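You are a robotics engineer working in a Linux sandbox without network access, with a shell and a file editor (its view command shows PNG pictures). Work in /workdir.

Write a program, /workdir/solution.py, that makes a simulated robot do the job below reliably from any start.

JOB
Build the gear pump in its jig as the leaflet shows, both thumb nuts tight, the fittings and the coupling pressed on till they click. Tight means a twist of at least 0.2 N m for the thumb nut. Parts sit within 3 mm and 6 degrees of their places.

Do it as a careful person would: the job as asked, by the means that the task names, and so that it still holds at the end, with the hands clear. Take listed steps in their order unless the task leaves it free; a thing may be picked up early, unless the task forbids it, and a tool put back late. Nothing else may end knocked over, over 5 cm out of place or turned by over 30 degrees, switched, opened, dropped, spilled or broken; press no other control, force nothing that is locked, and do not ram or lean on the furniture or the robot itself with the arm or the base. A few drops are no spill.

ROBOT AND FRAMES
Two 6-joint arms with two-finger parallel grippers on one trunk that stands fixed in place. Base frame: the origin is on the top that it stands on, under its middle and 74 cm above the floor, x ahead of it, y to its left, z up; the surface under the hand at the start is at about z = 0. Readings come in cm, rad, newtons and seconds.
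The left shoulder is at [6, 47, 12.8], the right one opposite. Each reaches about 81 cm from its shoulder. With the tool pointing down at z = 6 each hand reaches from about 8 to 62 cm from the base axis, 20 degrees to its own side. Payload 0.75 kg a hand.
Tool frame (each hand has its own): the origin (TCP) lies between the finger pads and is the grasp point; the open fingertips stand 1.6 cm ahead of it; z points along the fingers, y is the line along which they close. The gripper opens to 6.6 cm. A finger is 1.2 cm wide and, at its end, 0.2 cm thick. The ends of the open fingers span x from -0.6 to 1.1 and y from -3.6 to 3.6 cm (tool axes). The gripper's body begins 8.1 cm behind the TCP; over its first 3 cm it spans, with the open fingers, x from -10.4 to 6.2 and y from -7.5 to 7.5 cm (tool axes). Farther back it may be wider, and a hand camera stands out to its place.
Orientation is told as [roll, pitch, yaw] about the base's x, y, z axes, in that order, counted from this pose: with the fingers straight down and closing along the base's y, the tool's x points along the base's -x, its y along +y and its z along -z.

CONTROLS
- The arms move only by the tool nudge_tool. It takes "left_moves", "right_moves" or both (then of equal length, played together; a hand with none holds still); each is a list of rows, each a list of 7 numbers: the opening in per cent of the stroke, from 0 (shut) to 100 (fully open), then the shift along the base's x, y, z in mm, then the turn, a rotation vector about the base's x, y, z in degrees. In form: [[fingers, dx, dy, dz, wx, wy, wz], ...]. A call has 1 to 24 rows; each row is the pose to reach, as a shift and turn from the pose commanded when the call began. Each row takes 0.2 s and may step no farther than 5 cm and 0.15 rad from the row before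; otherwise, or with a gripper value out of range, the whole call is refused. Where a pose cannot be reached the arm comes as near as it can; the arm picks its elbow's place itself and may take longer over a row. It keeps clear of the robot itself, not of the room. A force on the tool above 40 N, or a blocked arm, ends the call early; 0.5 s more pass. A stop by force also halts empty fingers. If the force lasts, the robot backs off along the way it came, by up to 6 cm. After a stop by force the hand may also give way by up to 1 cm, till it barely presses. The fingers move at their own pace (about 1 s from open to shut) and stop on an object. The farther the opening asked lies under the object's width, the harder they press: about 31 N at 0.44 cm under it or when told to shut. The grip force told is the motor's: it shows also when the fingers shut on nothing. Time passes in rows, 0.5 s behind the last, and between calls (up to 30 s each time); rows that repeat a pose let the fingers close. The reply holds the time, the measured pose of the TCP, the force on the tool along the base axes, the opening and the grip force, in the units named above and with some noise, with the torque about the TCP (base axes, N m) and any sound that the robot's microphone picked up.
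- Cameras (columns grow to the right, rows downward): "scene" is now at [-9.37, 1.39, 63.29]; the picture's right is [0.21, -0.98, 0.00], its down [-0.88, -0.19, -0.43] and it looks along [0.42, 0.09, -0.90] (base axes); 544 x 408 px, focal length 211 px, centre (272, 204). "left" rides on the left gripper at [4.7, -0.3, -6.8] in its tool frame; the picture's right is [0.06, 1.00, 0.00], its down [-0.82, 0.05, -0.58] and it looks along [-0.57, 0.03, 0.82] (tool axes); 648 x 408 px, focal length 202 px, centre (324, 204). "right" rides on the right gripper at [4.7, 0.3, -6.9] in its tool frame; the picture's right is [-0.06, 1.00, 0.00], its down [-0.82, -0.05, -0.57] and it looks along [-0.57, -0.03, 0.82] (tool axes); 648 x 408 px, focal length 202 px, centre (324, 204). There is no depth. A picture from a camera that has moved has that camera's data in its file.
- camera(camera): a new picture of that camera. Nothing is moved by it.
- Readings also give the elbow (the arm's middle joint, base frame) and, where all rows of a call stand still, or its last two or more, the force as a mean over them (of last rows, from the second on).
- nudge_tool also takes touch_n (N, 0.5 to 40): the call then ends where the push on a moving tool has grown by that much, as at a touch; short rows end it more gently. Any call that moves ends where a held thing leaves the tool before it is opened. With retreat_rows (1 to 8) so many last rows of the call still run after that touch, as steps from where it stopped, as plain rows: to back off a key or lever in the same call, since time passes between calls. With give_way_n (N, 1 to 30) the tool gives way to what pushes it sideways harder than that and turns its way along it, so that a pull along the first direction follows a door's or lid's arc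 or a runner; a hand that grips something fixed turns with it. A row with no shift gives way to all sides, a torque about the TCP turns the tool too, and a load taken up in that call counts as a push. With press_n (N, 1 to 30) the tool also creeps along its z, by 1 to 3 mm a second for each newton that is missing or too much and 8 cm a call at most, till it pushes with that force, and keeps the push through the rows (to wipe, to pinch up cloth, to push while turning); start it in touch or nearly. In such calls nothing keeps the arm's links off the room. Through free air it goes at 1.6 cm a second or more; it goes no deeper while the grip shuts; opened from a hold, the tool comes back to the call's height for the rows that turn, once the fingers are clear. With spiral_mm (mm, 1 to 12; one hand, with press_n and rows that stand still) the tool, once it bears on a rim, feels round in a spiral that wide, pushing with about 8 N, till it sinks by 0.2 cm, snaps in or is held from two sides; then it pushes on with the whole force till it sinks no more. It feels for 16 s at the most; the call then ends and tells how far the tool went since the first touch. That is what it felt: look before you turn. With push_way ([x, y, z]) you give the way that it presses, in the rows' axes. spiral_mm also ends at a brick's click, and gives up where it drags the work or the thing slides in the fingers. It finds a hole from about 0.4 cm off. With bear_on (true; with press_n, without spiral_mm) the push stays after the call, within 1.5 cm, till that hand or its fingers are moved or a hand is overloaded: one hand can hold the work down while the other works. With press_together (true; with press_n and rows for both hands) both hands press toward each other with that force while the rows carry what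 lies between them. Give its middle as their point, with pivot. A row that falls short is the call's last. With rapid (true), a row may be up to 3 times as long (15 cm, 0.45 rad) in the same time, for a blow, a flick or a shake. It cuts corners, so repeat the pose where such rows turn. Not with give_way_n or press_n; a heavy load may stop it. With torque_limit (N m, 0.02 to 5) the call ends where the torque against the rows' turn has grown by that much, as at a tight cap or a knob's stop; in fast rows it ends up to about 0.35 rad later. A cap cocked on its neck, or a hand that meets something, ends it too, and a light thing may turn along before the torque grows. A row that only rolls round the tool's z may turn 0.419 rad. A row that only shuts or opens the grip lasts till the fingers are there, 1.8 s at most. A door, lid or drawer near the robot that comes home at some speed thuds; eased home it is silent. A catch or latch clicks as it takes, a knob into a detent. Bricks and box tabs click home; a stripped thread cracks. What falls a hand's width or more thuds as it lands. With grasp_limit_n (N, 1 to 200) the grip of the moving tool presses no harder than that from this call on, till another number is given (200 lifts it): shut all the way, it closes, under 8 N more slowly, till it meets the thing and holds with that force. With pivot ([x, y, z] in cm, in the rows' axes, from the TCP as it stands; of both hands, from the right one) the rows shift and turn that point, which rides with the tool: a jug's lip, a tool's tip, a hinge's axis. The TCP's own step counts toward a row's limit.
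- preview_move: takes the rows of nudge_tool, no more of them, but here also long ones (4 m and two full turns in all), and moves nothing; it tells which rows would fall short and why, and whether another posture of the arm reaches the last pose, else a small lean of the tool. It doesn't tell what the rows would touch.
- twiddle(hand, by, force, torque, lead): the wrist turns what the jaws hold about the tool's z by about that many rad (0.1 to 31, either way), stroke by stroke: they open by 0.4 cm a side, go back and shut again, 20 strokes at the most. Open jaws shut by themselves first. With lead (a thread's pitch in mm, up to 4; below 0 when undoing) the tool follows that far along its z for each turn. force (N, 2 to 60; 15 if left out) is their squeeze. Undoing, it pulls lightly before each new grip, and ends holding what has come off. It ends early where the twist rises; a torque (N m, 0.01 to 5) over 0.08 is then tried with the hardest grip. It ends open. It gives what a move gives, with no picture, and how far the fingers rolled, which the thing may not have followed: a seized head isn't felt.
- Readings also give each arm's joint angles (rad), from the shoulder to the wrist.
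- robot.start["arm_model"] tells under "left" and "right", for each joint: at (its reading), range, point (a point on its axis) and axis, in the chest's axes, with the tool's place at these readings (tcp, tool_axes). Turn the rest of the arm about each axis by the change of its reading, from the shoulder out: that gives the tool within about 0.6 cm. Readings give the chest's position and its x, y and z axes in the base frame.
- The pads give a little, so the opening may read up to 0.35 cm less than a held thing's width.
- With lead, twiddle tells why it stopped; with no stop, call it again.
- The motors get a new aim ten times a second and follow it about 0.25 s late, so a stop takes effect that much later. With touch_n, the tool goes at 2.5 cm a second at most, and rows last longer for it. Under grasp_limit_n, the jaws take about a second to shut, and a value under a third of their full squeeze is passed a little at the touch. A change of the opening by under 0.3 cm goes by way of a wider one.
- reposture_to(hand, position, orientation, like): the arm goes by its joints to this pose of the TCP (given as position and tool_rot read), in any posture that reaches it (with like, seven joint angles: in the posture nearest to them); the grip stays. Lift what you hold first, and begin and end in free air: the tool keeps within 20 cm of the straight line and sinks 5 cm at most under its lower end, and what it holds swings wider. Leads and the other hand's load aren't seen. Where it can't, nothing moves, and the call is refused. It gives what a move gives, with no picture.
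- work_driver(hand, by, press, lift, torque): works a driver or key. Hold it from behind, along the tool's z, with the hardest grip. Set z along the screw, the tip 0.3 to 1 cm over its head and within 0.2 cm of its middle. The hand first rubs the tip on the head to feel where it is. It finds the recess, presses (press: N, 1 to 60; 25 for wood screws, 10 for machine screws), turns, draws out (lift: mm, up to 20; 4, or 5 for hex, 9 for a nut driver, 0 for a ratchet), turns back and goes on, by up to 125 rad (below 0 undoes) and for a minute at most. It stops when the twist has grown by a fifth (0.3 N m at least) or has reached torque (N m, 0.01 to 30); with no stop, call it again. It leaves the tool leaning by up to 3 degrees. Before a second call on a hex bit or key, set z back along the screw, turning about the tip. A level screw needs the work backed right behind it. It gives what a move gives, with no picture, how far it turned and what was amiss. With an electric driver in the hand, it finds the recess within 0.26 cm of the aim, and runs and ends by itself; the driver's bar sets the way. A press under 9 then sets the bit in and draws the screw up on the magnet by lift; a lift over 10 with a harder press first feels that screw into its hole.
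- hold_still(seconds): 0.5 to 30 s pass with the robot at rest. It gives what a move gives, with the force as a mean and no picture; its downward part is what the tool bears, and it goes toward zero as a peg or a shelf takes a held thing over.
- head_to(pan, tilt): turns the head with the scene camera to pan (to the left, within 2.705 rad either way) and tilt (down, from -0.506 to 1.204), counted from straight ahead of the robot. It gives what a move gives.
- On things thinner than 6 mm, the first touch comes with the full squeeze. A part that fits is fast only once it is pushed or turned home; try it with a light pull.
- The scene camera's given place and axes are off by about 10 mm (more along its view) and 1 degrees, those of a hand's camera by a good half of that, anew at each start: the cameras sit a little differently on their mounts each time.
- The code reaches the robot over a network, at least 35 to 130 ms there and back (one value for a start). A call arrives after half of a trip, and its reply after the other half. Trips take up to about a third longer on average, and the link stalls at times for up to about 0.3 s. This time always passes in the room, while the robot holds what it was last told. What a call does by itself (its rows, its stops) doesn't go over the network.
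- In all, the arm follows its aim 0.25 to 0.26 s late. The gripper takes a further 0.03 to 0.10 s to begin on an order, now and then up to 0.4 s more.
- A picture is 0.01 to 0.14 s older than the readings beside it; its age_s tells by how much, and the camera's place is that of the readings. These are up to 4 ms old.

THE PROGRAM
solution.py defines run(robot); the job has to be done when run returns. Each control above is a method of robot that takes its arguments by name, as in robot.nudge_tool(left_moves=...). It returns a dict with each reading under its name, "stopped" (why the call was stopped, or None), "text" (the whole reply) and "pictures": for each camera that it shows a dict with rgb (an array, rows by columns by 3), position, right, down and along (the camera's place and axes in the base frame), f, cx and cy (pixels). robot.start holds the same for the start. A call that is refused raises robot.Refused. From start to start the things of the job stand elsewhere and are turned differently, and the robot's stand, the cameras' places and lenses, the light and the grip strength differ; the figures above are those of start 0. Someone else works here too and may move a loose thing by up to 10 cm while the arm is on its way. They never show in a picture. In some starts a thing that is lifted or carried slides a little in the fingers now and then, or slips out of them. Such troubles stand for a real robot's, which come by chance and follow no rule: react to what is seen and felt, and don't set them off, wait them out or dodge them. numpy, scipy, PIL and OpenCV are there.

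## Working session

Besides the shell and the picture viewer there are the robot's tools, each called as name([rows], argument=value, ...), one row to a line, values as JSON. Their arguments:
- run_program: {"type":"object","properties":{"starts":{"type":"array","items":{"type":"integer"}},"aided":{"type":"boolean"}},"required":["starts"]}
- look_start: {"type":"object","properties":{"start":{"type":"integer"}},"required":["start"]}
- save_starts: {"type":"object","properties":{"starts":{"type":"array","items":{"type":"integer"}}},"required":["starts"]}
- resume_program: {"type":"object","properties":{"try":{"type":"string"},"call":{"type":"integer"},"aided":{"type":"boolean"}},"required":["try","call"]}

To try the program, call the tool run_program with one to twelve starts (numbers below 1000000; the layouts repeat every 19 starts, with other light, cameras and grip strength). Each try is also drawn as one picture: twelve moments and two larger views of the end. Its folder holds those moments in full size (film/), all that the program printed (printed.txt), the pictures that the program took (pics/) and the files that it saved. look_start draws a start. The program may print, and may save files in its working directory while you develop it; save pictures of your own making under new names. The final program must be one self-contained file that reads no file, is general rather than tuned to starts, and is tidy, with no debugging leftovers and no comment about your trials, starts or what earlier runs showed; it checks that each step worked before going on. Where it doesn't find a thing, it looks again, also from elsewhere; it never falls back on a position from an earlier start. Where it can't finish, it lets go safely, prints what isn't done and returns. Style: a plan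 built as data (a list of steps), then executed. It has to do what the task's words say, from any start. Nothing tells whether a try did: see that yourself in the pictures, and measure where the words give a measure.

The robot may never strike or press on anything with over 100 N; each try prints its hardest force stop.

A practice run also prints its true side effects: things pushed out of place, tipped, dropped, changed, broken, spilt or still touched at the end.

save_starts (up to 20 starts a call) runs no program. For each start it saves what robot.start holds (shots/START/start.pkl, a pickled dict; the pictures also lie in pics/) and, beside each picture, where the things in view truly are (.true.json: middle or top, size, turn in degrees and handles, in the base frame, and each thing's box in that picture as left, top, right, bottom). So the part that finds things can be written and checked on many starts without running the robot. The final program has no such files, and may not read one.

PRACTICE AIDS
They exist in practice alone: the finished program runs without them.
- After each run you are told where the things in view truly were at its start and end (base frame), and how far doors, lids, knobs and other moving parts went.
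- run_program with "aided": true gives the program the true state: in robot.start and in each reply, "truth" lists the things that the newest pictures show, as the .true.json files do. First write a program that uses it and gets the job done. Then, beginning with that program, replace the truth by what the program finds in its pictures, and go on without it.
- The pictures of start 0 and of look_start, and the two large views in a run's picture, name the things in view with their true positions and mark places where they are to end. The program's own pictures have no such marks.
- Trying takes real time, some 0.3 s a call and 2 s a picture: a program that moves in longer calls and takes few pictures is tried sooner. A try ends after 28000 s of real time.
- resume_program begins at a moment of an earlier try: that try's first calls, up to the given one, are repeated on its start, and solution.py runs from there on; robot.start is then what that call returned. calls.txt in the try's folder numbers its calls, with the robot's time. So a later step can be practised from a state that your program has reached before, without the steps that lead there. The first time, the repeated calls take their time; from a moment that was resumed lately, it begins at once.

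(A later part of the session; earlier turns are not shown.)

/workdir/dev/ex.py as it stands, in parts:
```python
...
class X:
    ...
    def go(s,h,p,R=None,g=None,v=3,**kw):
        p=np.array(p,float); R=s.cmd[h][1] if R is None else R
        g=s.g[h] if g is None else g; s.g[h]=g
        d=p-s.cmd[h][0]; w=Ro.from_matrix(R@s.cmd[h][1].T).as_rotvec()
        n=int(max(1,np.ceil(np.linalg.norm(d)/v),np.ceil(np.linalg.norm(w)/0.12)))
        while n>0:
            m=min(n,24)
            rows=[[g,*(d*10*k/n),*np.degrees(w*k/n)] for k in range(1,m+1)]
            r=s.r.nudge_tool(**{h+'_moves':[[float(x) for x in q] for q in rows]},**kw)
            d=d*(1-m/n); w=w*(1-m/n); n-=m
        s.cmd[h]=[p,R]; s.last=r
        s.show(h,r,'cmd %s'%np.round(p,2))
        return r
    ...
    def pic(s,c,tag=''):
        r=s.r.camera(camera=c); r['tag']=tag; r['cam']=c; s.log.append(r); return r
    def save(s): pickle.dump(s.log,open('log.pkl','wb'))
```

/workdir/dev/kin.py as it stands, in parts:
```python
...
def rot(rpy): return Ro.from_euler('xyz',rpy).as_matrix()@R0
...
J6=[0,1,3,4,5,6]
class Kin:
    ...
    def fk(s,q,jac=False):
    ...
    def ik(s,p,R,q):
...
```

run_program(starts=[0,1])

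```text
start 0: the program ran to its end; ended at 380 s after 284 calls; force stops 0; side effects: none; picture: runs/005_start0/film.png
truly, at the start (base frame, cm): idler axle middle [21.0, 7.7, 1.4], turned -87.0 degrees; drive gear middle [36.7, 4.3, 3.1], turned -93.0 degrees; idler gear middle [2.2, -13.2, 0.7], turned -126.0 degrees; gear housing middle [23.9, 28.2, 0.8], turned -60.0 degrees; pump cover middle [39.7, 25.8, 0.6], turned 114.0 degrees; flanged bush middle [35.5, -23.6, 1.0], turned 72.0 degrees; inlet fitting middle [31.4, -1.4, 2.4], turned 0.0 degrees; thumb nut middle [11.1, -29.9, 1.2], turned -27.0 degrees; thumb nut middle [35.5, -8.7, 1.2], turned -40.0 degrees; drive coupling middle [36.1, -1.5, 1.5], turned 149.0 degrees; pump leaflet middle [51.9, -5.9, 13.3], turned -88.0 degrees; pump base middle [26.5, 4.0, 3.8], turned -90.0 degrees; fitting block middle [16.0, -18.5, 0.9], turned -90.0 degrees; ribbed rest middle [12.2, -4.9, 0.6], turned -115.0 degrees; shaft block middle [8.4, 22.1, 0.9], turned -120.0 degrees; pump carton middle [55.5, -41.0, 5.5], turned -95.0 degrees
truly, at the end (base frame, cm): idler axle middle [21.0, 7.7, 1.4], turned -87.0 degrees; drive gear middle [36.7, 4.3, 3.1], turned -93.0 degrees; idler gear middle [2.2, -13.2, 0.7], turned -126.0 degrees; gear housing middle [23.9, 28.2, 0.8], turned -60.0 degrees; pump cover middle [39.7, 25.8, 0.6], turned 114.0 degrees; flanged bush middle [35.5, -23.6, 1.0], turned 72.0 degrees; inlet fitting middle [31.4, -1.4, 2.4], turned 0.0 degrees; thumb nut middle [11.1, -29.9, 1.2], turned -27.0 degrees; thumb nut middle [35.5, -8.7, 1.2], turned -40.0 degrees; drive coupling middle [36.1, -1.5, 1.5], turned 149.0 degrees; fitting block middle [16.0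, -18.5, 0.9], turned -90.0 degrees; shaft block middle [8.4, 22.1, 0.9], turned -120.0 degrees; pump carton middle [55.5, -41.0, 5.5], turned -95.0 degrees; pump base middle [26.5, 4.0, 3.8], turned -90.0 degrees; ribbed rest middle [12.2, -4.9, 0.6], turned -115.0 degrees; pump leaflet middle [51.9, -5.9, 13.3], turned -88.0 degrees
 0.16, -0.01] w 6.61 0.0  
cmd [15.06 27.48 12.72] t 333.8 [15.07, 27.25, 12.57] [0.049, -0.007, 1.065] F [2.9, -7.8, 0.1] T [-0.22, -0.18, 0.04] w 6.61 0.1  
cmd [17.46 24.87 10.91] t 336.4 [17.06, 25.48, 10.74] [0.0, -0.03, 0.988] F [-3.0, 8.5, -2.0] T [0.22, 0.2, 0.05] w 6.61 0.0  
cmd [13.78 20.41 12.21] t 339.0 [13.88, 20.86, 11.8] [-0.017, 0.026, 1.051] F [-2.6, 7.8, -1.3] T [0.32, 0.04, -0.05] w 6.61 0.0  
cmd [14.46 26.36 12.55] t 341.8 [14.53, 26.11, 12.15] [0.012, -0.026, 1.021] F [3.6, -8.3, -0.4] T [-0.37, 0.0, 0.03] w 6.61 0.1  
cmd [14.66 24.66 12.3 ] t 344.1 [14.63, 25.15, 11.89] [0.017, -0.005, 1.023] F [-2.2, 7.5, -1.9] T [0.33, 0.06, -0.03] w 6.61 0.0  
cmd [14.25 26.12 11.85] t 346.5 [14.29, 25.88, 11.52] [0.009, -0.039, 1.007] F [3.8, -7.7, -0.4] T [-0.34, -0.05, -0.04] w 6.61 0.0  
cmd [14.97 25.03 12.07] t 348.9 [14.74, 25.56, 11.76] [0.007, -0.012, 1.005] F [-4.4, 7.6, -1.4] T [0.35, 0.03, -0.06] w 6.61 0.0  
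cmd [15.21 24.91 12.71] t 351.3 [15.11, 25.15, 12.17] [-0.031, 0.002, 1.051] F [1.4, -4.7, -1.0] T [0.28, 0.21, 0.0] w 6.61 0.0  
cmd [15.15 25.85 11.39] t 353.6 [15.15, 25.67, 11.52] [0.012, -0.014, 1.014] F [-0.1, -1.9, 2.3] T [-0.3, -0.2, -0.03] w 6.61 0.1  
cmd [14.6  24.07 11.46] t 356.1 [14.5, 24.57, 11.15] [0.033, -0.021, 0.993] F [-0.6, 8.5, -2.6] T [0.25, 0.02, -0.06] w 6.61 0.1  
cmd [14.94 25.21 11.97] t 358.5 [14.8, 25.16, 11.43] [0.021, -0.007, 1.002] F [2.4, -7.9, 1.1] T [0.18, -0.01, -0.04] w 6.61 0.1  
repost t 360.9 [14.88, 25.27, 11.41] [0.021, -0.009, 1.002] F [-1.1, 2.5, -4.4] T [-0.28, -0.05, 0.01] w 6.61 0.1  
cmd [12.48 24.69 12.14] t 363.2 [12.66, 24.54, 11.72] [0.014, -0.009, 1.004] F [3.4, -9.0, -0.1] T [-0.35, -0.05, -0.01] w 6.61 0.0  
cmd [15.48 25.15 11.36] t 365.8 [15.36, 25.27, 11.48] [0.005, 0.0, 1.002] F [-1.0, -0.6, 5.6] T [0.32, 0.18, 0.02] w 6.61 0.0  
cmd [14.88 25.29 11.73] t 368.2 [15.03, 25.35, 11.33] [0.014, -0.005, 1.002] F [3.8, -7.4, -0.4] T [-0.31, -0.1, 0.0] w 6.61 0.0  
cmd [14.63 26.25 11.05] t 370.6 [14.47, 26.27, 10.79] [0.023, -0.012, 1.002] F [2.6, -7.3, 2.3] T [0.28, 0.19, -0.01] w 6.61 0.1  
cmd [14.65 22.97 12.54] t 373.1 [14.65, 23.31, 12.15] [0.01, -0.005, 1.004] F [-1.8, 6.9, -3.2] T [-0.31, -0.1, -0.01] w 6.61 0.0  
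cmd [15.83 25.55 12.92] t 375.5 [15.72, 25.21, 12.48] [0.015, -0.007, 1.003] F [3.5, -8.6, 0.5] T [-0.29, -0.11, 0.04] w 6.61 0.1  
cmd [25. 35. 22.] t 379.5 [24.79, 35.01, 21.39] [0.011, 0.011, 0.002] F [-4.1, 1.5, -7.0] T [-0.26, -0.23, 0.06] w 6.61 0.1

start 1: the program ran to its end; ended at 374 s after 284 calls; force stops 0; side effects: none; picture: runs/005_start1/film.png
truly, at the start (base frame, cm): dowel middle [21.8, 31.3, 2.3], turned -79.0 degrees; dowel middle [22.6, 27.3, 2.3], turned -79.0 degrees; drive gear middle [24.5, 41.2, 3.1], turned 176.0 degrees; idler gear middle [44.5, 33.7, 0.7], turned 118.0 degrees; gear housing middle [3.5, 16.1, 0.8], turned -135.0 degrees; pump cover middle [38.4, 19.7, 0.6], turned -92.0 degrees; flanged bush middle [30.9, 16.3, 1.0], turned -149.0 degrees; small washer middle [20.4, 0.6, 1.4], turned -84.0 degrees; small washer middle [20.9, -4.6, 1.4], turned -84.0 degrees; inlet fitting middle [17.5, 10.9, 1.6], turned -36.0 degrees; thumb nut middle [42.7, -18.7, 1.2], turned -67.0 degrees; thumb nut middle [28.6, -32.9, 1.2], turned -136.0 degrees; drive coupling middle [17.8, -37.6, 1.5], turned -44.0 degrees; pump base middle [31.5, -1.0, 3.8], turned -90.0 degrees; ribbed rest middle [20.7, -2.0, 0.6], turned -84.0 degrees; shaft block middle [23.0, 24.8, 0.9], turned -79.0 degrees
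truly, at the end (base frame, cm): dowel middle [21.8, 31.3, 2.3], turned -79.0 degrees; dowel middle [22.6, 27.3, 2.3], turned -79.0 degrees; drive gear middle [24.5, 41.2, 3.1], turned 176.0 degrees; idler gear middle [44.5, 33.7, 0.7], turned 118.0 degrees; gear housing middle [3.5, 16.1, 0.8], turned -135.0 degrees; pump cover middle [38.4, 19.7, 0.6], turned -92.0 degrees; flanged bush middle [30.9, 16.3, 1.0], turned -149.0 degrees; small washer middle [20.4, 0.6, 1.4], turned -84.0 degrees; small washer middle [20.9, -4.6, 1.4], turned -84.0 degrees; inlet fitting middle [17.5, 10.9, 1.6], turned -36.0 degrees; thumb nut middle [42.7, -18.7, 1.2], turned -67.0 degrees; thumb nut middle [28.6, -32.9, 1.2], turned -136.0 degrees; drive coupling middle [17.8, -37.6, 1.5], turned -44.0 degrees; shaft block middle [23.0, 24.8, 0.9], turned -79.0 degrees; fitting block middle [21.0, -23.5, 0.9], turned -90.0 degrees; ribbed rest middle [20.7, -2.0, 0.6], turned -84.0 degrees
F [0.7, 0.0, 4.9] T [0.2, 0.13, -0.01] w 6.6 0.1  
cmd [15.06 27.48 12.72] t 328.6 [14.87, 27.5, 12.12] [0.056, -0.012, 1.065] F [2.6, -6.1, -1.2] T [-0.2, -0.19, 0.01] w 6.6 0.0  
cmd [17.46 24.87 10.91] t 331.1 [17.09, 25.31, 10.58] [0.0, -0.028, 0.979] F [-2.9, 7.0, -0.7] T [0.21, 0.16, 0.07] w 6.6 0.1  
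cmd [13.78 20.41 12.21] t 333.6 [13.96, 20.96, 11.93] [-0.021, 0.03, 1.054] F [-1.9, 7.4, -1.3] T [0.11, -0.04, -0.04] w 6.6 0.1  
cmd [14.46 26.36 12.55] t 336.4 [14.56, 26.01, 12.06] [0.021, -0.031, 1.016] F [3.0, -8.8, 0.1] T [-0.26, -0.05, 0.04] w 6.6 0.2  
cmd [14.66 24.66 12.3 ] t 338.9 [14.6, 25.07, 12.06] [0.011, -0.002, 1.025] F [-3.3, 7.1, -1.2] T [0.25, 0.06, -0.02] w 6.6 0.1  
cmd [14.25 26.12 11.85] t 341.2 [14.35, 25.9, 11.29] [0.014, -0.04, 1.007] F [4.6, -8.5, 0.3] T [0.05, 0.06, 0.01] w 6.6 0.0  
cmd [14.97 25.03 12.07] t 343.7 [14.74, 25.22, 11.81] [0.002, -0.01, 1.005] F [-4.1, 7.4, -0.5] T [0.28, 0.04, -0.01] w 6.6 0.1  
cmd [15.21 24.91 12.71] t 346.1 [15.15, 24.92, 12.02] [-0.028, -0.002, 1.056] F [3.3, -6.4, -1.1] T [0.22, 0.14, -0.01] w 6.6 0.0  
cmd [15.15 25.85 11.39] t 348.4 [15.23, 25.6, 11.61] [0.012, -0.018, 1.009] F [-0.8, -1.0, 2.6] T [-0.22, -0.15, 0.02] w 6.6 0.1  
cmd [14.6  24.07 11.46] t 350.7 [14.63, 24.61, 11.13] [0.029, -0.016, 1.0] F [-2.3, 7.5, -1.9] T [0.29, 0.04, -0.05] w 6.6 0.0  
cmd [14.94 25.21 11.97] t 353.1 [14.95, 25.3, 11.39] [0.021, -0.009, 0.998] F [2.6, -9.1, -0.5] T [-0.01, -0.09, -0.03] w 6.6 0.0  
repost t 355.5 [14.91, 25.42, 11.41] [0.018, -0.014, 1.002] F [0.7, 2.6, -4.1] T [-0.06, 0.04, -0.02] w 6.6 0.1  
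cmd [12.48 24.69 12.14] t 357.8 [12.58, 24.64, 11.54] [0.014, -0.016, 1.004] F [2.4, -7.9, -2.1] T [-0.22, -0.07, 0.0] w 6.6 0.0  
cmd [15.48 25.15 11.36] t 360.3 [15.07, 25.29, 11.42] [0.002, -0.005, 1.0] F [-0.8, -0.7, 3.4] T [0.23, 0.13, 0.02] w 6.6 0.0  
cmd [14.88 25.29 11.73] t 362.6 [14.88, 25.28, 11.38] [0.005, -0.007, 1.002] F [3.0, -3.9, 0.5] T [-0.27, -0.09, -0.02] w 6.6 0.2  
cmd [14.63 26.25 11.05] t 365.0 [14.42, 26.29, 10.5] [0.019, -0.017, 1.002] F [3.0, -9.5, 0.3] T [0.21, 0.12, 0.01] w 6.6 0.1  
cmd [14.65 22.97 12.54] t 367.5 [14.67, 23.5, 12.1] [0.002, -0.005, 1.002] F [-1.4, 7.6, -2.1] T [-0.26, -0.04, 0.0] w 6.6 0.0  
cmd [15.83 25.55 12.92] t 369.8 [15.75, 25.33, 12.41] [0.014, -0.013, 0.998] F [3.8, -8.4, -0.8] T [-0.23, -0.07, -0.01] w 6.6 0.1  
cmd [25. 35. 22.] t 373.7 [24.8, 34.84, 21.2] [0.014, 0.019, -0.002] F [0.0, -1.4, -5.0] T [-0.15, -0.2, 0.01] w 6.6 0.1
```

```bash
cd /workdir; cat > tmp/an1.py <<'E'
import sys,pickle; sys.path.insert(0,'dev')
from kin import *
np.set_printoptions(precision=1,suppress=True,linewidth=200)
st,rec=pickle.load(open(sys.argv[1]+'/rec.pkl','rb'))
K={h:Kin(st,h) for h in('left','right')}
for i,(h,tag,p,R,r) in enumerate(rec[:int(sys.argv[3])]):
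    if i<int(sys.argv[2]): continue
    q=np.array(r[h+'_joint angles'])[J6]
    pm=np.array(r[h+'_position']);Rm=rot(r[h+'_tool_rot'])
    p1,R1,J=K[h].fk(q,True)
    qm=K[h].ik(pm,Rm,q); qc=K[h].ik(p,R,q)
    Jm=J.copy();Jm[:3]/=100
    tau=Jm.T@np.r_[r[h+'_wrist_force'],r[h+'_ft_torque']]
    print(h[0],f'{tag:6s}','fkerr',(p1-pm)*10,'qm',qm*1000,'qc-qm',(qc-qm)*1000,'tau',np.round(tau,2)*10)
E
python3 tmp/an1.py runs/005_start0 0 40;python3 tmp/an1.py runs/005_start0 53 62
```

```text
r big    fkerr [-0.2  0.1 -0.5] qm [1095.4  263.  1507.8   -1.9 1369.9 1093. ] qc-qm [  1.5  31.6 -36.5   2.7   6.2   2.9] tau [ 0.1  8.7 36.9  0.4 24.6 -0.3]
r hold   fkerr [0.2 0.3 0.7] qm [1095.7  265.6 1505.3   -1.  1367.9 1093.1] qc-qm [  1.1  29.  -34.    1.8   8.1   2.8] tau [-1.7  9.2 36.6 -0.4 24.2 -0.4]
r hold   fkerr [ 0.1 -0.1  0.5] qm [1096.8  266.2 1503.8   -2.8 1368.  1094.5] qc-qm [  0.1  28.4 -32.4   3.6   8.1   1.4] tau [-1.1  9.9 32.9  0.1 21.2  0. ]
r hold   fkerr [-0.5  0.1 -0.2] qm [1097.4  266.4 1503.1   -3.3 1367.1 1095.2] qc-qm [ -0.5  28.2 -31.8   4.    9.    0.7] tau [-0.8  0.  23.   0.4 18.4  0.2]
r hold   fkerr [-0.2  0.1  0.2] qm [1097.7  269.6 1498.8   -3.3 1368.2 1095.6] qc-qm [ -0.9  25.  -27.5   4.    7.9   0.3] tau [-3.7 -0.8 12.9 -1.1 10.9  0.2]
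r small  fkerr [-0.6  0.4 -0.1] qm [1110.8  319.3 1418.1    1.1 1418.5 1064.7] qc-qm [  3.1  26.5 -31.1   2.6  16.3  -4.4] tau [ 0.6  8.5 39.1  0.6 24.3 -0.1]
r hold   fkerr [-0.2  0.1  0.8] qm [1113.3  322.5 1414.2    0.1 1420.9 1063.4] qc-qm [  0.6  23.3 -27.2   3.6  14.   -3.1] tau [ 0.6  9.5 37.   0.7 21.9 -0.2]
r small  fkerr [-0.2 -0.1  0.3] qm [1076.8  315.4 1506.8   -7.1 1351.6 1119.5] qc-qm [ -4.3 -10.   -8.5   2.8  -2.   -0.4] tau [  0.8   0.7 -38.    0.7 -27.2  -0.2]
r hold   fkerr [ 0.3 -0.1 -0. ] qm [1075.4  311.9 1513.2   -6.2 1347.1 1119.9] qc-qm [ -2.9  -6.4 -14.8   1.9   2.6  -0.8] tau [  0.8  -1.3 -38.8   1.1 -26.6   0.4]
r small  fkerr [ 0.4 -0.2 -0.3] qm [1108.8  277.  1539.4    0.5 1352.5 1094.7] qc-qm [  4.1 -12.5  -5.    4.9   0.   -4.7] tau [  1.   -0.3 -38.5  -0.6 -29.9  -0.3]
r hold   fkerr [-0.2  0.4  0.4] qm [1109.8  273.5 1543.2    0.9 1351.3 1092.6] qc-qm [ 3.2 -9.  -8.8  4.5  1.2 -2.5] tau [ -1.2   0.5 -35.3  -1.5 -27.4  -0.1]
r small  fkerr [ 0.   0.4 -0.1] qm [1101.   274.5 1488.8    1.3 1373.3 1093.9] qc-qm [ -2.5  29.  -26.3   3.4   3.    2.5] tau [ 2.7  8.4 39.7  0.6 25.  -0.1]
r hold   fkerr [-0.   0.5  0.2] qm [1100.3  274.5 1487.9    2.2 1372.5 1095. ] qc-qm [ -1.8  29.  -25.3   2.5   3.8   1.4] tau [ 4.5  7.6 32.9  1.7 20.9 -0.1]
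r small  fkerr [0.2 0.1 0.3] qm [1103.5  274.8 1487.7   -3.3 1378.6 1109.3] qc-qm [ 3.4 10.6 -6.5 -2.4  4.8 -0.6] tau [ -0.5  -7.5 -15.9   0.3  -9.6  -0.4]
r hold   fkerr [ 0.2 -0.1 -0.1] qm [1104.1  275.3 1487.7   -4.2 1379.9 1110.1] qc-qm [ 2.8 10.2 -6.5 -1.5  3.5 -1.4] tau [ -2.5  -8.1 -15.6  -0.3  -9.2   0.1]
r small  fkerr [ 0.1 -0.1  0.5] qm [1093.6  309.6 1410.9  -20.  1431.9 1064.8] qc-qm [ -6.3  24.8 -23.3   3.6   8.7  -7.3] tau [ 3.8  8.9 37.7  2.3 23.   0.1]
r hold   fkerr [-0.7 -0.1  0.4] qm [1092.7  313.6 1405.9  -21.  1434.6 1064. ] qc-qm [ -5.3  20.8 -18.3   4.6   6.   -6.5] tau [-0.4  6.4 35.4  0.4 22.2  0.2]
r small  fkerr [0.3 0.4 0.3] qm [1129.8  311.5 1408.9    1.7 1422.1 1132.7] qc-qm [ 2.6 -5.3 -0.2 10.6 -6.8  3.3] tau [  0.8  -9.1 -35.   -0.9 -20.4  -0.4]
r hold   fkerr [-0.1  0.4  0.5] qm [1130.9  311.1 1409.5    1.7 1421.9 1133.8] qc-qm [ 1.5 -4.9 -0.8 10.6 -6.6  2.2] tau [ -0.4  -2.1 -25.5  -0.4 -16.5  -0.1]
r small  fkerr [ 0.4 -0.3 -0.1] qm [1091.3  311.8 1408.     4.9 1418.6 1099.8] qc-qm [ -3.   11.6 -10.4   5.2  -7.7  -1.8] tau [ 1.9  4.5 17.7  0.6 13.2  0.3]
r hold   fkerr [0.3 0.2 0.1] qm [1090.6  312.7 1406.3    4.9 1419.4 1099.1] qc-qm [-2.3 10.7 -8.7  5.2 -8.5 -1.1] tau [-1.2  5.9 17.4 -1.3 12.  -0.1]
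r small  fkerr [ 0.3 -0.   0.6] qm [1028.1  251.5 1526.3   32.1 1380.9 1070. ] qc-qm [ -2.3 -17.    6.4   2.   -7.   -4.3] tau [ -2.   -3.5 -38.8  -0.6 -24.9   0.2]
r hold   fkerr [ 0.2 -0.4 -0. ] qm [1026.6  250.5 1528.1   33.9 1381.1 1068. ] qc-qm [ -0.7 -16.    4.6   0.2  -7.2  -2.3] tau [  3.   -3.4 -38.2   1.5 -24.9   0.5]
r small  fkerr [-0.4  0.2  0.2] qm [1106.5  233.1 1658.9   14.7 1198.3 1093.3] qc-qm [ 2.3 -8.8 -2.3  0.9 -8.2 -3.8] tau [ -2.2   1.2 -38.1   0.2 -26.    0.2]
r hold   fkerr [-0.  -0.1  0.3] qm [1107.2  231.1 1662.6   13.9 1193.9 1092.2] qc-qm [ 1.6 -6.8 -6.   1.7 -3.8 -2.7] tau [ -4.6   1.6 -35.7  -1.1 -24.    0.2]
r small  fkerr [-0.3  0.3 -0.3] qm [1085.   453.1 1171.4  -39.9 1582.9 1053.2] qc-qm [ -4.9  31.5 -37.9  -0.1  19.2  -0.9] tau [-1.2 15.4 41.7  0.9 26.3  0.1]
r hold   fkerr [ 0.2 -0.   0.6] qm [1084.3  459.6 1160.2  -42.  1591.2 1052.2] qc-qm [ -4.2  25.  -26.7   2.   10.9   0. ] tau [-1.8 10.4 38.9  1.  26.1  0.1]
r small  fkerr [-0.2  0.3 -0.1] qm [1082.9  307.4 1414.   -30.1 1455.1 1065.3] qc-qm [ -1.8 -14.3  -1.8   6.4  -1.6  -0.8] tau [  4.2  -5.1 -39.2   0.  -26.4  -0.7]
r hold   fkerr [-0.4 -0.1 -0.1] qm [1083.4  304.8 1421.   -30.1 1450.8 1065.9] qc-qm [ -2.3 -11.7  -8.7   6.4   2.8  -1.4] tau [ -2.6  -1.8 -38.7  -2.6 -26.8  -0.2]
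r small  fkerr [ 0.4 -0.2  0.2] qm [1050.1  347.8 1413.5  -51.1 1372.8 1104.6] qc-qm [ -7.2  27.6 -21.7   5.4  -5.5  -2.2] tau [ 2.2 11.7 41.2  3.1 27.6  0.2]
r hold   fkerr [-0.  -0.3  0.3] qm [1049.6  350.2 1411.2  -53.  1371.8 1105.5] qc-qm [ -6.7  25.2 -19.4   7.2  -4.5  -3.1] tau [ 1.8  9.3 35.7  2.1 24.4 -0.1]
r small  fkerr [0.1 0.1 0.3] qm [1065.9  360.9 1257.6   37.2 1574.4 1082.5] qc-qm [-1.7 20.  -3.1  8.3 -8.9 -9.2] tau [-4.2 10.3 38.5 -3.5 24.6  0.3]
r hold   fkerr [ 0.  -0.1  0.7] qm [1066.3  361.8 1254.    39.7 1578.6 1079.9] qc-qm [ -2.1  19.1   0.6   5.8 -13.1  -6.6] tau [ 3.6 10.6 40.4  0.4 25.7  0.3]
r small  fkerr [-0.3 -0.2 -0.4] qm [1097.4  304.2 1475.2    3.4 1381.9 1097.8] qc-qm [ -1.4 -17.9   6.8  -0.1 -11.5  -1. ] tau [ -3.1  -2.2 -41.8  -0.4 -28.9   0.5]
r hold   fkerr [-0.2 -0.1 -0.1] qm [1097.5  300.1 1481.6    2.5 1376.9 1098.1] qc-qm [ -1.5 -13.8   0.4   0.8  -6.5  -1.3] tau [  0.1  -1.2 -36.5   1.2 -25.   -0. ]
r small  fkerr [ 0.  -0.1  0.1] qm [1121.5  152.1 1651.3    6.5 1318.1 1165.1] qc-qm [ -2.3 -10.7   3.7   5.2 -11.2  -6.6] tau [ -1.   -2.5 -40.1  -0.1 -25.1  -0.1]
r hold   fkerr [-0.  -0.4  0.4] qm [1122.1  150.2 1654.6    5.6 1316.3 1163.9] qc-qm [-2.9 -8.7  0.4  6.2 -9.5 -5.4] tau [  2.7   0.7 -31.6   0.7 -21.   -0.1]
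r small  fkerr [-0.7 -0.1  0.6] qm [1122.9  255.2 1490.9  -10.8 1425.8 1142.8] qc-qm [ -1.1  24.3 -17.6  -0.8   7.4  -8.3] tau [-1.  10.  36.5  0.6 20.9  0.6]
r hold   fkerr [-0.  -0.2  0.6] qm [1123.8  259.4 1484.8  -11.2 1428.6 1143.7] qc-qm [ -2.   20.1 -11.5  -0.4   4.5  -9.2] tau [-3.   9.6 33.  -0.4 17.8  0.4]
r small  fkerr [-0.2 -0.1  0.1] qm [1100.9  265.  1482.3   -9.7 1375.8 1085.8] qc-qm [-3.9 22.2 -3.3  6.9 -9.5 -3.3] tau [ 1.5 -6.4 10.9  0.5 12.7  0.4]
r small  fkerr [-0.4  0.5  0.5] qm [1097.   284.6 1534.7   -5.7 1328.4 1099.6] qc-qm [-5.2 -3.4 -2.6  6.2 -5.7 -3.4] tau [  1.   -4.7 -30.6  -0.2 -18.7   0.1]
r hold   fkerr [ 0.1 -0.   0.2] qm [1096.3  284.8 1537.6   -5.3 1326.8 1098.8] qc-qm [-4.4 -3.5 -5.4  5.8 -4.  -2.6] tau [  4.3  -7.1 -32.6   1.5 -18.7   0.2]
r repost fkerr [-0.1 -0.4 -0.4] qm [1095.9  297.  1485.5   -1.1 1372.  1099.3] qc-qm [  1.   -2.4 -14.2   1.9   4.1  -3.4] tau [-2.6 11.1 37.  -1.7 20.4  0.2]
r hold   fkerr [ 0.  -0.5  0.2] qm [1096.1  298.2 1483.1   -1.1 1373.3 1099.5] qc-qm [  0.7  -3.6 -11.7   1.9   2.8  -3.6] tau [-2.6  5.5 35.5 -1.4 22.   0.2]
r after  fkerr [ 0.2 -0.6 -0. ] qm [1115.6  348.3 1411.9   -0.9 1396.6 1118.9] qc-qm [  4.2  -1.7 -17.5   1.6   4.4  -0. ] tau [ 1.8 12.4 41.9  0.1 24.3 -0.2]
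r hold   fkerr [-0.3  0.2  0.2] qm [1116.6  350.2 1409.    -0.9 1397.6 1117.9] qc-qm [  3.2  -3.5 -14.7   1.6   3.4   0.9] tau [-6.2  7.1 34.3 -3.3 20.9 -0.1]
r after  fkerr [-0.4 -0.  -0.1] qm [1081.1  285.9 1484.7    0.4 1406.3 1082.9] qc-qm [ -1.9 -44.1   8.2   0.4   1.1  -4.8] tau [  2.6  -3.8 -39.6   0.9 -29.8  -0. ]
r hold   fkerr [ 0.3 -0.3  0.1] qm [1081.1  283.3 1488.9   -0.6 1406.5 1083.1] qc-qm [ -2.  -41.5   4.    1.3   0.9  -5. ] tau [  2.8   1.5 -27.6   0.6 -23.2   0.1]
r after  fkerr [0.3 0.  0.5] qm [1086.9  340.8 1421.3   -0.9 1400.4 1090.2] qc-qm [  2.7  -0.  -21.4   1.7   0.9  -1.5] tau [-0.9  7.9 39.5 -1.  28.1 -0.5]
```

```bash
cd /workdir; cat > solution.py <<'E'
import sys; sys.path.insert(0,'/workdir/dev')
from ex import *
from kin import Kin,J6
def run(robot):
    x=X(robot); rec=[]
    K={h:Kin(robot.start,h) for h in('left','right')}
    base=[t for t in robot.start['truth'] if t['name']=='pump base'][0]['centre']
    def note(h,r,tag): rec.append((h,tag,x.cmd[h][0].copy(),x.cmd[h][1].copy(),{k:v for k,v in r.items() if k not in('pictures','truth')}))
    x.go('left',[25,35,25]); x.go('right',[25,-25,22])
    for h,s in (('right',-1),('left',1)):
        c=np.array([base[0],base[1]+s*2,12])
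        x.go(h,c+[0,s*2,3]); r=x.go(h,c)
        q=np.array(r[h+'_joint angles'])[J6]; q0=K[h].ik(*x.cmd[h],q)
        for j in range(6):
            A=0.05 if j in (1,2) else 0.03
            seq=np.r_[0.5,1,np.linspace(1,-1,11)[1:],np.linspace(-1,1,11)[1:],0]*A
            for i,a in enumerate(seq):
                qq=q0.copy(); qq[j]+=a
                r=x.go(h,*K[h].fk(qq)); note(h,r,'j%d'%j)
                if i in (1,6,11,16): x.pic(h,'j%d_%d'%(j,i))
        for d,yaw in (([0,0,0],0),([2,s*3,-2],0),([0,0,0],0.8),([0,0,0],1.57),([0,0,0],-0.8),([0,0,0],-1.57),([-1,s*3,3],0)):
            x.go(h,c+d,rot([0,0,yaw])); x.pic(h,'view')
        x.go(h,c+[0,s*4,-1],rot([-s*0.35,0,0])); x.pic(h,'view')
        x.go(h,c+[-1,s*2,-1],rot([0,-0.4,0])); x.pic(h,'view')
        x.go(h,[25,s*35,22],rot([0,0,0]))
    pickle.dump((robot.start,rec),open('rec.pkl','wb')); x.save()
E
sed -i "s/        s.show(h,r,'cmd %s'%np.round(p,2))/        if r['stopped'] or any('reach' in k for k in r): s.show(h,r,'cmd %s'%np.round(p,2))/" dev/ex.py
```

```text
(no output)
```

run_program(starts=[3,13], aided=true)

```text
start 3: the program ran to its end; ended at 297 s after 368 calls; force stops 0; side effects: none; picture: runs/006_start3/film.png
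truly, at the start (base frame, cm): idler axle middle [24.8, 13.8, 1.9], turned -36.0 degrees; drive gear middle [34.8, 4.9, 3.1], turned -146.0 degrees; idler gear middle [38.7, -2.1, 0.7], turned -150.0 degrees; gear housing middle [34.4, 17.9, 0.8], turned -115.0 degrees; pump cover middle [28.7, 34.3, 0.6], turned 173.0 degrees; flanged bush middle [16.4, -10.7, 1.0], turned -109.0 degrees; small washer middle [13.4, 3.3, 1.4], turned -116.0 degrees; small washer middle [11.1, -1.4, 1.4], turned -116.0 degrees; inlet fitting middle [41.7, 3.0, 1.6], turned 63.0 degrees; outlet fitting middle [9.5, -23.6, 1.6], turned 39.0 degrees; thumb nut middle [38.5, -16.0, 1.2], turned -14.0 degrees; thumb nut middle [41.3, -23.3, 1.2], turned -137.0 degrees; drive coupling middle [25.9, -22.6, 1.5], turned 166.0 degrees; pump base middle [26.5, -1.0, 3.8], turned -90.0 degrees; ribbed rest middle [12.3, 0.9, 0.6], turned -116.0 degrees; pump leaflet middle [55.4, -9.8, 13.3], turned -87.0 degrees
truly, at the end (base frame, cm): idler axle middle [24.8, 13.8, 1.9], turned -36.0 degrees; drive gear middle [34.8, 4.9, 3.1], turned -146.0 degrees; idler gear middle [38.7, -2.1, 0.7], turned -150.0 degrees; gear housing middle [34.4, 17.9, 0.8], turned -115.0 degrees; pump cover middle [28.7, 34.3, 0.6], turned 173.0 degrees; flanged bush middle [16.4, -10.7, 1.0], turned -109.0 degrees; small washer middle [13.4, 3.3, 1.4], turned -116.0 degrees; small washer middle [11.1, -1.4, 1.4], turned -116.0 degrees; inlet fitting middle [41.7, 3.0, 1.6], turned 63.0 degrees; outlet fitting middle [9.5, -23.6, 1.6], turned 39.0 degrees; thumb nut middle [38.5, -16.0, 1.2], turned -14.0 degrees; thumb nut middle [41.3, -23.3, 1.2], turned -137.0 degrees; drive coupling middle [25.9, -22.6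, 1.5], turned 166.0 degrees; shaft block middle [13.7, 25.2, 0.9], turned -67.0 degrees; fitting block middle [16.0, -23.5, 0.9], turned -90.0 degrees; pump carton middle [55.5, -46.0, 5.5], turned -95.0 degrees

start 13: the program ran to its end; ended at 269 s after 368 calls; force stops 0; side effects: none; picture: runs/006_start13/film.png
truly, at the start (base frame, cm): dowel middle [18.9, 27.8, 2.3], turned -104.0 degrees; idler axle middle [18.0, 4.7, 1.9], turned 154.0 degrees; drive gear middle [20.0, 12.3, 3.1], turned -18.0 degrees; idler gear middle [4.5, 24.3, 0.7], turned 35.0 degrees; gear housing middle [27.0, 41.1, 0.8], turned 3.0 degrees; pump cover middle [31.9, 29.1, 0.6], turned -96.0 degrees; flanged bush middle [5.1, -27.2, 1.0], turned 123.0 degrees; small washer middle [10.7, -1.8, 1.4], turned -66.0 degrees; small washer middle [12.9, -6.6, 1.4], turned -66.0 degrees; outlet fitting middle [29.8, -12.3, 1.6], turned -98.0 degrees; thumb nut middle [33.3, 3.2, 1.2], turned 29.0 degrees; thumb nut middle [28.9, -28.5, 1.2], turned -86.0 degrees; drive coupling middle [40.5, -25.6, 1.5], turned 12.0 degrees; pump base middle [26.5, 4.0, 3.8], turned -90.0 degrees; ribbed rest middle [11.8, -4.2, 0.6], turned -66.0 degrees; fitting block middle [16.0, -18.5, 0.9], turned -90.0 degrees
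truly, at the end (base frame, cm): drive gear middle [20.0, 12.3, 3.1], turned -18.0 degrees; idler gear middle [4.5, 24.3, 0.7], turned 35.0 degrees; gear housing middle [27.0, 41.1, 0.8], turned 3.0 degrees; pump cover middle [31.9, 29.1, 0.6], turned -96.0 degrees; flanged bush middle [5.1, -27.2, 1.0], turned 123.0 degrees; outlet fitting middle [29.8, -12.3, 1.6], turned -98.0 degrees; thumb nut middle [33.3, 3.2, 1.2], turned 29.0 degrees; thumb nut middle [28.9, -28.5, 1.2], turned -86.0 degrees; drive coupling middle [40.5, -25.6, 1.5], turned 12.0 degrees; shaft block middle [18.3, 25.3, 0.9], turned -104.0 degrees; fitting block middle [16.0, -18.5, 0.9], turned -90.0 degrees; pump carton middle [55.5, -41.0, 5.5], turned -95.0 degrees; pump base middle [26.5, 4.0, 3.8], turned -90.0 degrees; pump leaflet middle [55.6, 12.8, 13.3], turned -89.0 degrees; ribbed rest middle [11.8, -4.2, 0.6], turned -66.0 degrees
```

```bash
cd /workdir; cat > tmp/an2.py <<'E'
import sys,pickle; sys.path.insert(0,'dev')
from kin import *
np.set_printoptions(precision=0,suppress=True,linewidth=250)
st,rec=pickle.load(open(sys.argv[1]+'/rec.pkl','rb'))
K={h:Kin(st,h) for h in('left','right')}
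for h in('right','left'):
  for j in range(6):
    D=[];C=[];M=[]
    for (hh,tag,p,R,r) in rec:
        if hh!=h or tag!='j%d'%j: continue
        q=np.array(r[h+'_joint angles'])[J6]
        qc=K[h].ik(p,R,q); D.append((qc-q)[j]*1000); M.append(q*1000)
    M=np.array(M)
    print(h[0],j,' '.join('%4d'%round(d) for d in D),' | ptp',np.ptp(M,axis=0))
E
python3 tmp/an2.py runs/006_start3;python3 tmp/an2.py runs/006_start13
python3 - <<'E'
import cv2,numpy as np,pickle
L=pickle.load(open('runs/006_start3/log.pkl','rb'))
ims=[r['pictures'][r['cam']]['rgb'][:,:,::-1] for r in L if r['tag']=='view']
a=[cv2.resize(i[:260,130:520],None,fx=1.6,fy=1.6,interpolation=cv2.INTER_CUBIC) for i in ims[:6]+ims[9:12]]
cv2.imwrite('tmp/a.png',np.vstack([np.hstack(a[3*i:3*i+3]) for i in range(3)]))
E
```

```text
r 0    4    2   -4   -3   -4   -7   -4   -3   -2   -3   -2   -1    3    4    3    2    5    4    3    2    3    2   -2  | ptp [57.  4. 10.  5. 14.  4.]
r 1   29   29   18    8   -2  -12  -19  -17  -13  -17  -17  -13    0   10   20   30   28   28   27   29   25   22  -15  | ptp [ 2. 68. 10.  2. 16.  2.]
r 2    0   -8  -18  -21  -17  -22  -23  -16  -17  -20  -23  -16  -14  -13  -15   -7   -7   -8  -10  -12  -13  -15  -30  | ptp [ 1. 13. 99.  3.  8.  2.]
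r 3    8    8    0   -6   -2   -6    0   -6    0   -6    2   -4    2    7    2    6    0    5    7    4    7    4   -3  | ptp [ 2.  5. 10. 52.  4.  7.]
r 4    8   10    3   -3   -1    7    1   -5   -2    4    0   -4    4   11    7   13   10    6    5    9    6   10    1  | ptp [ 2.  3.  4.  3. 50.  0.]
r 5    4    7    1   -5   -4   -3   -4   -3   -2   -3   -2   -3    0    6    8    9    5    9    3    9    9   12   -6  | ptp [ 2.  2.  2.  2.  2. 50.]
l 0    2    1   -7   -8   -8   -7   -8   -7   -8   -5   -8   -8   -2   -2   -1    0    1    0   -1   -2   -2   -3   -8  | ptp [55.  7.  7.  2.  9.  4.]
l 1   11   13    2   -8  -18  -23  -28  -33  -31  -25  -31  -29  -19   -7    3   11   17   20   16   14   14   13  -31  | ptp [ 1. 61.  5.  4.  9.  2.]
l 2  -12  -10  -22  -21  -22  -24  -20  -19  -24  -20  -21  -26  -14  -10  -13  -14  -23  -24  -17  -19  -20  -19  -20  | ptp [ 3. 10. 95.  4. 12.  2.]
l 3   13   11    5    4    7    1    4    6    0    3    6    0    6    6   12   13   12   13   12   13   14   13    0  | ptp [ 0.  5.  2. 49.  7.  4.]
l 4   19   14    7    4   -2    3    4    3    4    7    6    3    9   15   13   10   16   15   10   16   14   18    4  | ptp [ 2.  4.  6.  2. 50.  2.]
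l 5    1   -3   -9  -12  -14   -8  -14  -11  -14  -16  -10  -16  -10   -4   -5   -6   -2   -1    0   -3   -7   -5  -14  | ptp [ 3.  2.  6.  5.  5. 49.]
r 0    0    1   -3   -4   -3   -5   -4   -5   -4   -3   -4   -4    0    1    0    0    3    0    1    3    1    0   -4  | ptp [56.  5.  8.  5.  4.  6.]
r 1   37   34   23   13    3   -7   -9  -10  -13  -18  -15  -15   -5    5   15   25   23   33   36   34   33   34  -16  | ptp [ 1. 52. 10.  4. 13.  0.]
r 2  -14  -26  -34  -37  -38  -39  -37  -38  -40  -32  -28  -31  -34  -25  -21  -23  -22  -22  -28  -26  -23  -26  -35  | ptp [ 0. 11. 95.  4. 13.  0.]
r 3    4    5   -3   -4    1   -5   -1   -3   -4    0   -6    1    5    0    6    2    6    2    6    2    8    5   -4  | ptp [ 0.  5.  3. 58.  9.  6.]
r 4   13   12   15   11   13    9   12    6   12    6    9    5   14   18   23   16   17   21   13   14   18   21    5  | ptp [ 0.  2.  7.  5. 56.  0.]
r 5   -1    2   -4   -3   -9   -8   -9  -10   -9   -8   -7   -8    0    1    3    6    5    9    5    2    3    3   -9  | ptp [ 0.  1.  3.  5.  9. 52.]
l 0   -3   -2   -8   -7   -8   -7   -8   -7   -7   -8   -7   -6    0    1    1    0    1    0   -3   -2   -1    2   -6  | ptp [56.  5.  5.  3.  5.  3.]
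l 1   14    9   -1  -11  -21  -29  -28  -28  -31  -29  -32  -30  -20  -10    0   10   10   11   11   12   10    9  -34  | ptp [ 2. 61.  6.  3.  9.  0.]
l 2   -9  -10  -22  -30  -24  -27  -23  -30  -22  -22  -25  -19  -11  -11   -5   -9   -6   -8   -8   -7   -6   -8  -27  | ptp [ 0. 11. 93.  3.  9.  1.]
l 3    8   10    3    0    3    2    3   -3    0    1    3   -3    3    4    8    6    5   11   10    9    8    7   -2  | ptp [ 0.  3.  5. 50.  2.  3.]
l 4   13    8    4   -2   -8    2   -1   -3   -4   -3    0    3   12    9   12   13   12   11    8   12   11   14    1  | ptp [ 2.  4.  4.  2. 58.  0.]
l 5   -2    0   -6  -11  -17  -12   -8  -14   -9  -15   -4  -10   -4   -5    1    5   -1    3    1    5   -1   -4  -13  | ptp [ 2.  2.  2.  5.  9. 54.]
```

View /workdir/tmp/a.png

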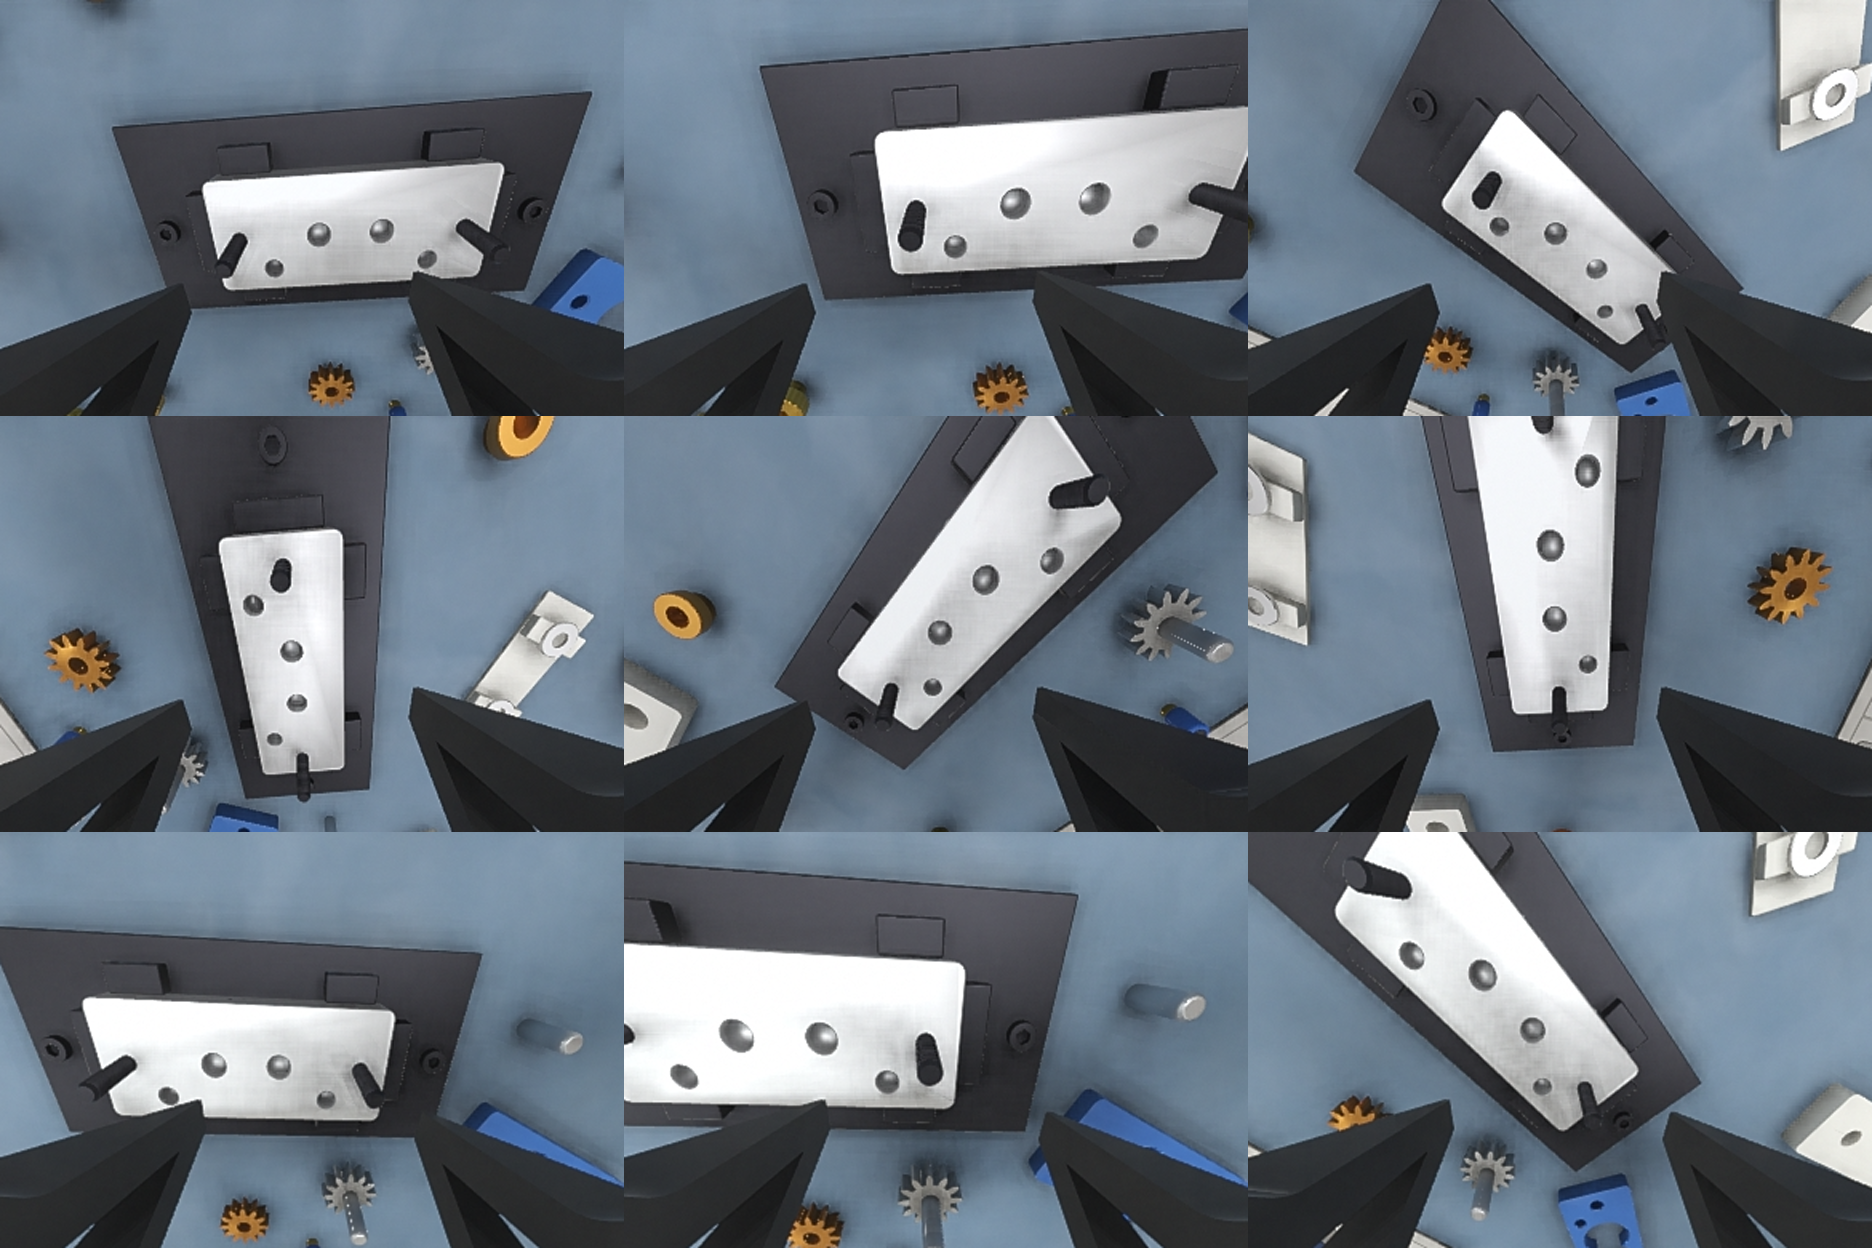

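```bash
cd /workdir; cat > dev/vis0.py <<'E'
import numpy as np, cv2
from kin import rv,lg,rot
from scipy.ndimage import map_coordinates
class View:
    def __init__(s,p):
        s.rgb=np.asarray(p['rgb']); s.img=cv2.GaussianBlur(s.rgb.astype(np.float32),(0,0),0.7)
        s.f=p['f']; s.c=np.array([p['cx'],p['cy']])-0.5
        s.p=np.array(p['position'],float); u,_,v=np.linalg.svd(np.array([p['right'],p['down'],p['along']]).T); s.R=u@v
        s.p0=s.p.copy(); s.R0=s.R.copy()
    def proj(s,P,p=None,R=None):
        Q=(P-(s.p if p is None else p))@(s.R if R is None else R)
        return Q[...,:2]/Q[...,2:]*s.f+s.c
    def ray(s,uv):
        d=np.r_[(np.array(uv)-s.c)/s.f,1]; return s.R@d
    def onz(s,uv,z):
        d=s.ray(uv); return s.p+d*(z-s.p[2])/d[2]
    def samp(s,uv):
        return cv2.remap(s.img,uv[...,0].astype(np.float32),uv[...,1].astype(np.float32),cv2.INTER_CUBIC,borderMode=cv2.BORDER_REPLICATE)
def circle(c,r,n=24,a0=0,a1=2*np.pi):
    a=a0+(np.arange(n)+.5)/n*(a1-a0); u=np.c_[np.cos(a),np.sin(a),0*a]
    return np.array(c)+r*u, np.c_[-u[:,1],u[:,0],0*a]
def seg(a,b,n):
    a=np.array(a,float);b=np.array(b,float); t=(np.arange(n)+.5)/n
    return a+t[:,None]*(b-a), np.tile((b-a)/np.linalg.norm(b-a),(n,1))
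def rect(hx,hy,z,cut=0.5,step=0.4,c=(0,0)):
    o=np.array([c[0],c[1],0]); nx=int(round(2*(hx-cut)/step)) if np.isscalar(step) else step[0]; ny=int(round(2*(hy-cut)/step)) if np.isscalar(step) else step[1]
    return [seg(o+[hx,-hy+cut,z],o+[hx,hy-cut,z],ny),seg(o+[hx-cut,hy,z],o+[-hx+cut,hy,z],nx),seg(o+[-hx,hy-cut,z],o+[-hx,-hy+cut,z],ny),seg(o+[-hx+cut,-hy,z],o+[hx-cut,-hy,z],nx)]
def cat(L): return np.vstack([a for a,b in L]),np.vstack([b for a,b in L])
def edges(v,P,T,reach,sign=None):
    uv=v.proj(P); t=v.proj(P+T*0.01)-uv; t/=np.linalg.norm(t,axis=1)[:,None]; n=np.c_[-t[:,1],t[:,0]]
    s=np.arange(-reach-1,reach+1.01,0.5)
    S=v.samp(uv[:,None]+n[:,None]*s[None,:,None])
    D=S[:,2:]-S[:,:-2]; s=s[1:-1]
    G=np.linalg.norm(D,axis=2) if sign is None else np.maximum(D.sum(2)*sign[:,None],0)/1.7
    pk=(G[:,1:-1]>=G[:,:-2])&(G[:,1:-1]>=G[:,2:])
    k=np.argmax(G[:,1:-1]*pk*np.exp(-0.5*(s[1:-1]/reach)**2),1)+1; i=np.arange(len(k))
    a,b,c=G[i,k-1],G[i,k],G[i,k+1]
    d=s[k]+0.5*np.clip(0.5*(a-c)/np.minimum(a-2*b+c,-1e-6),-1,1)
    h,w=v.img.shape[:2]
    ok=(b>8)&(uv[:,0]>3)&(uv[:,1]>3)&(uv[:,0]<w-4)&(uv[:,1]<h-4)
    return uv+n*d[:,None],n,ok,b
def draw(v,P,sc=3,box=None,col=(0,0,255),im=None):
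    if im is None: im=cv2.resize(v.rgb[:,:,::-1],None,fx=sc,fy=sc,interpolation=cv2.INTER_CUBIC)
    for u in v.proj(P):
        if np.abs(u).max()<2000: cv2.circle(im,tuple(np.round(((u+.5)*sc-.5)*16).astype(int)),16,col,-1,cv2.LINE_AA,4)
    return im
E
cat > tmp/an3.py <<'E'
import sys,pickle; sys.path.insert(0,'dev')
from vis0 import *
np.set_printoptions(precision=2,suppress=True,linewidth=250)
L=pickle.load(open('runs/006_start3/log.pkl','rb'))
V=[View(r['pictures'][r['cam']]) for r in L if r['tag']=='view']
B=np.array([26.5,-1,0])
ims=[]
for v in (V[0],V[3],V[9],V[12]):
    P,T=cat(rect(2.7,6.7,2.6)+rect(4.9,10.5,0.8))
    im=draw(v,P+B,2); ims.append(im[:560,200:1100])
cv2.imwrite('tmp/a.png',np.vstack([np.hstack(ims[:2]),np.hstack(ims[2:])]))
E
python3 tmp/an3.py
```

```text
(no output)
```

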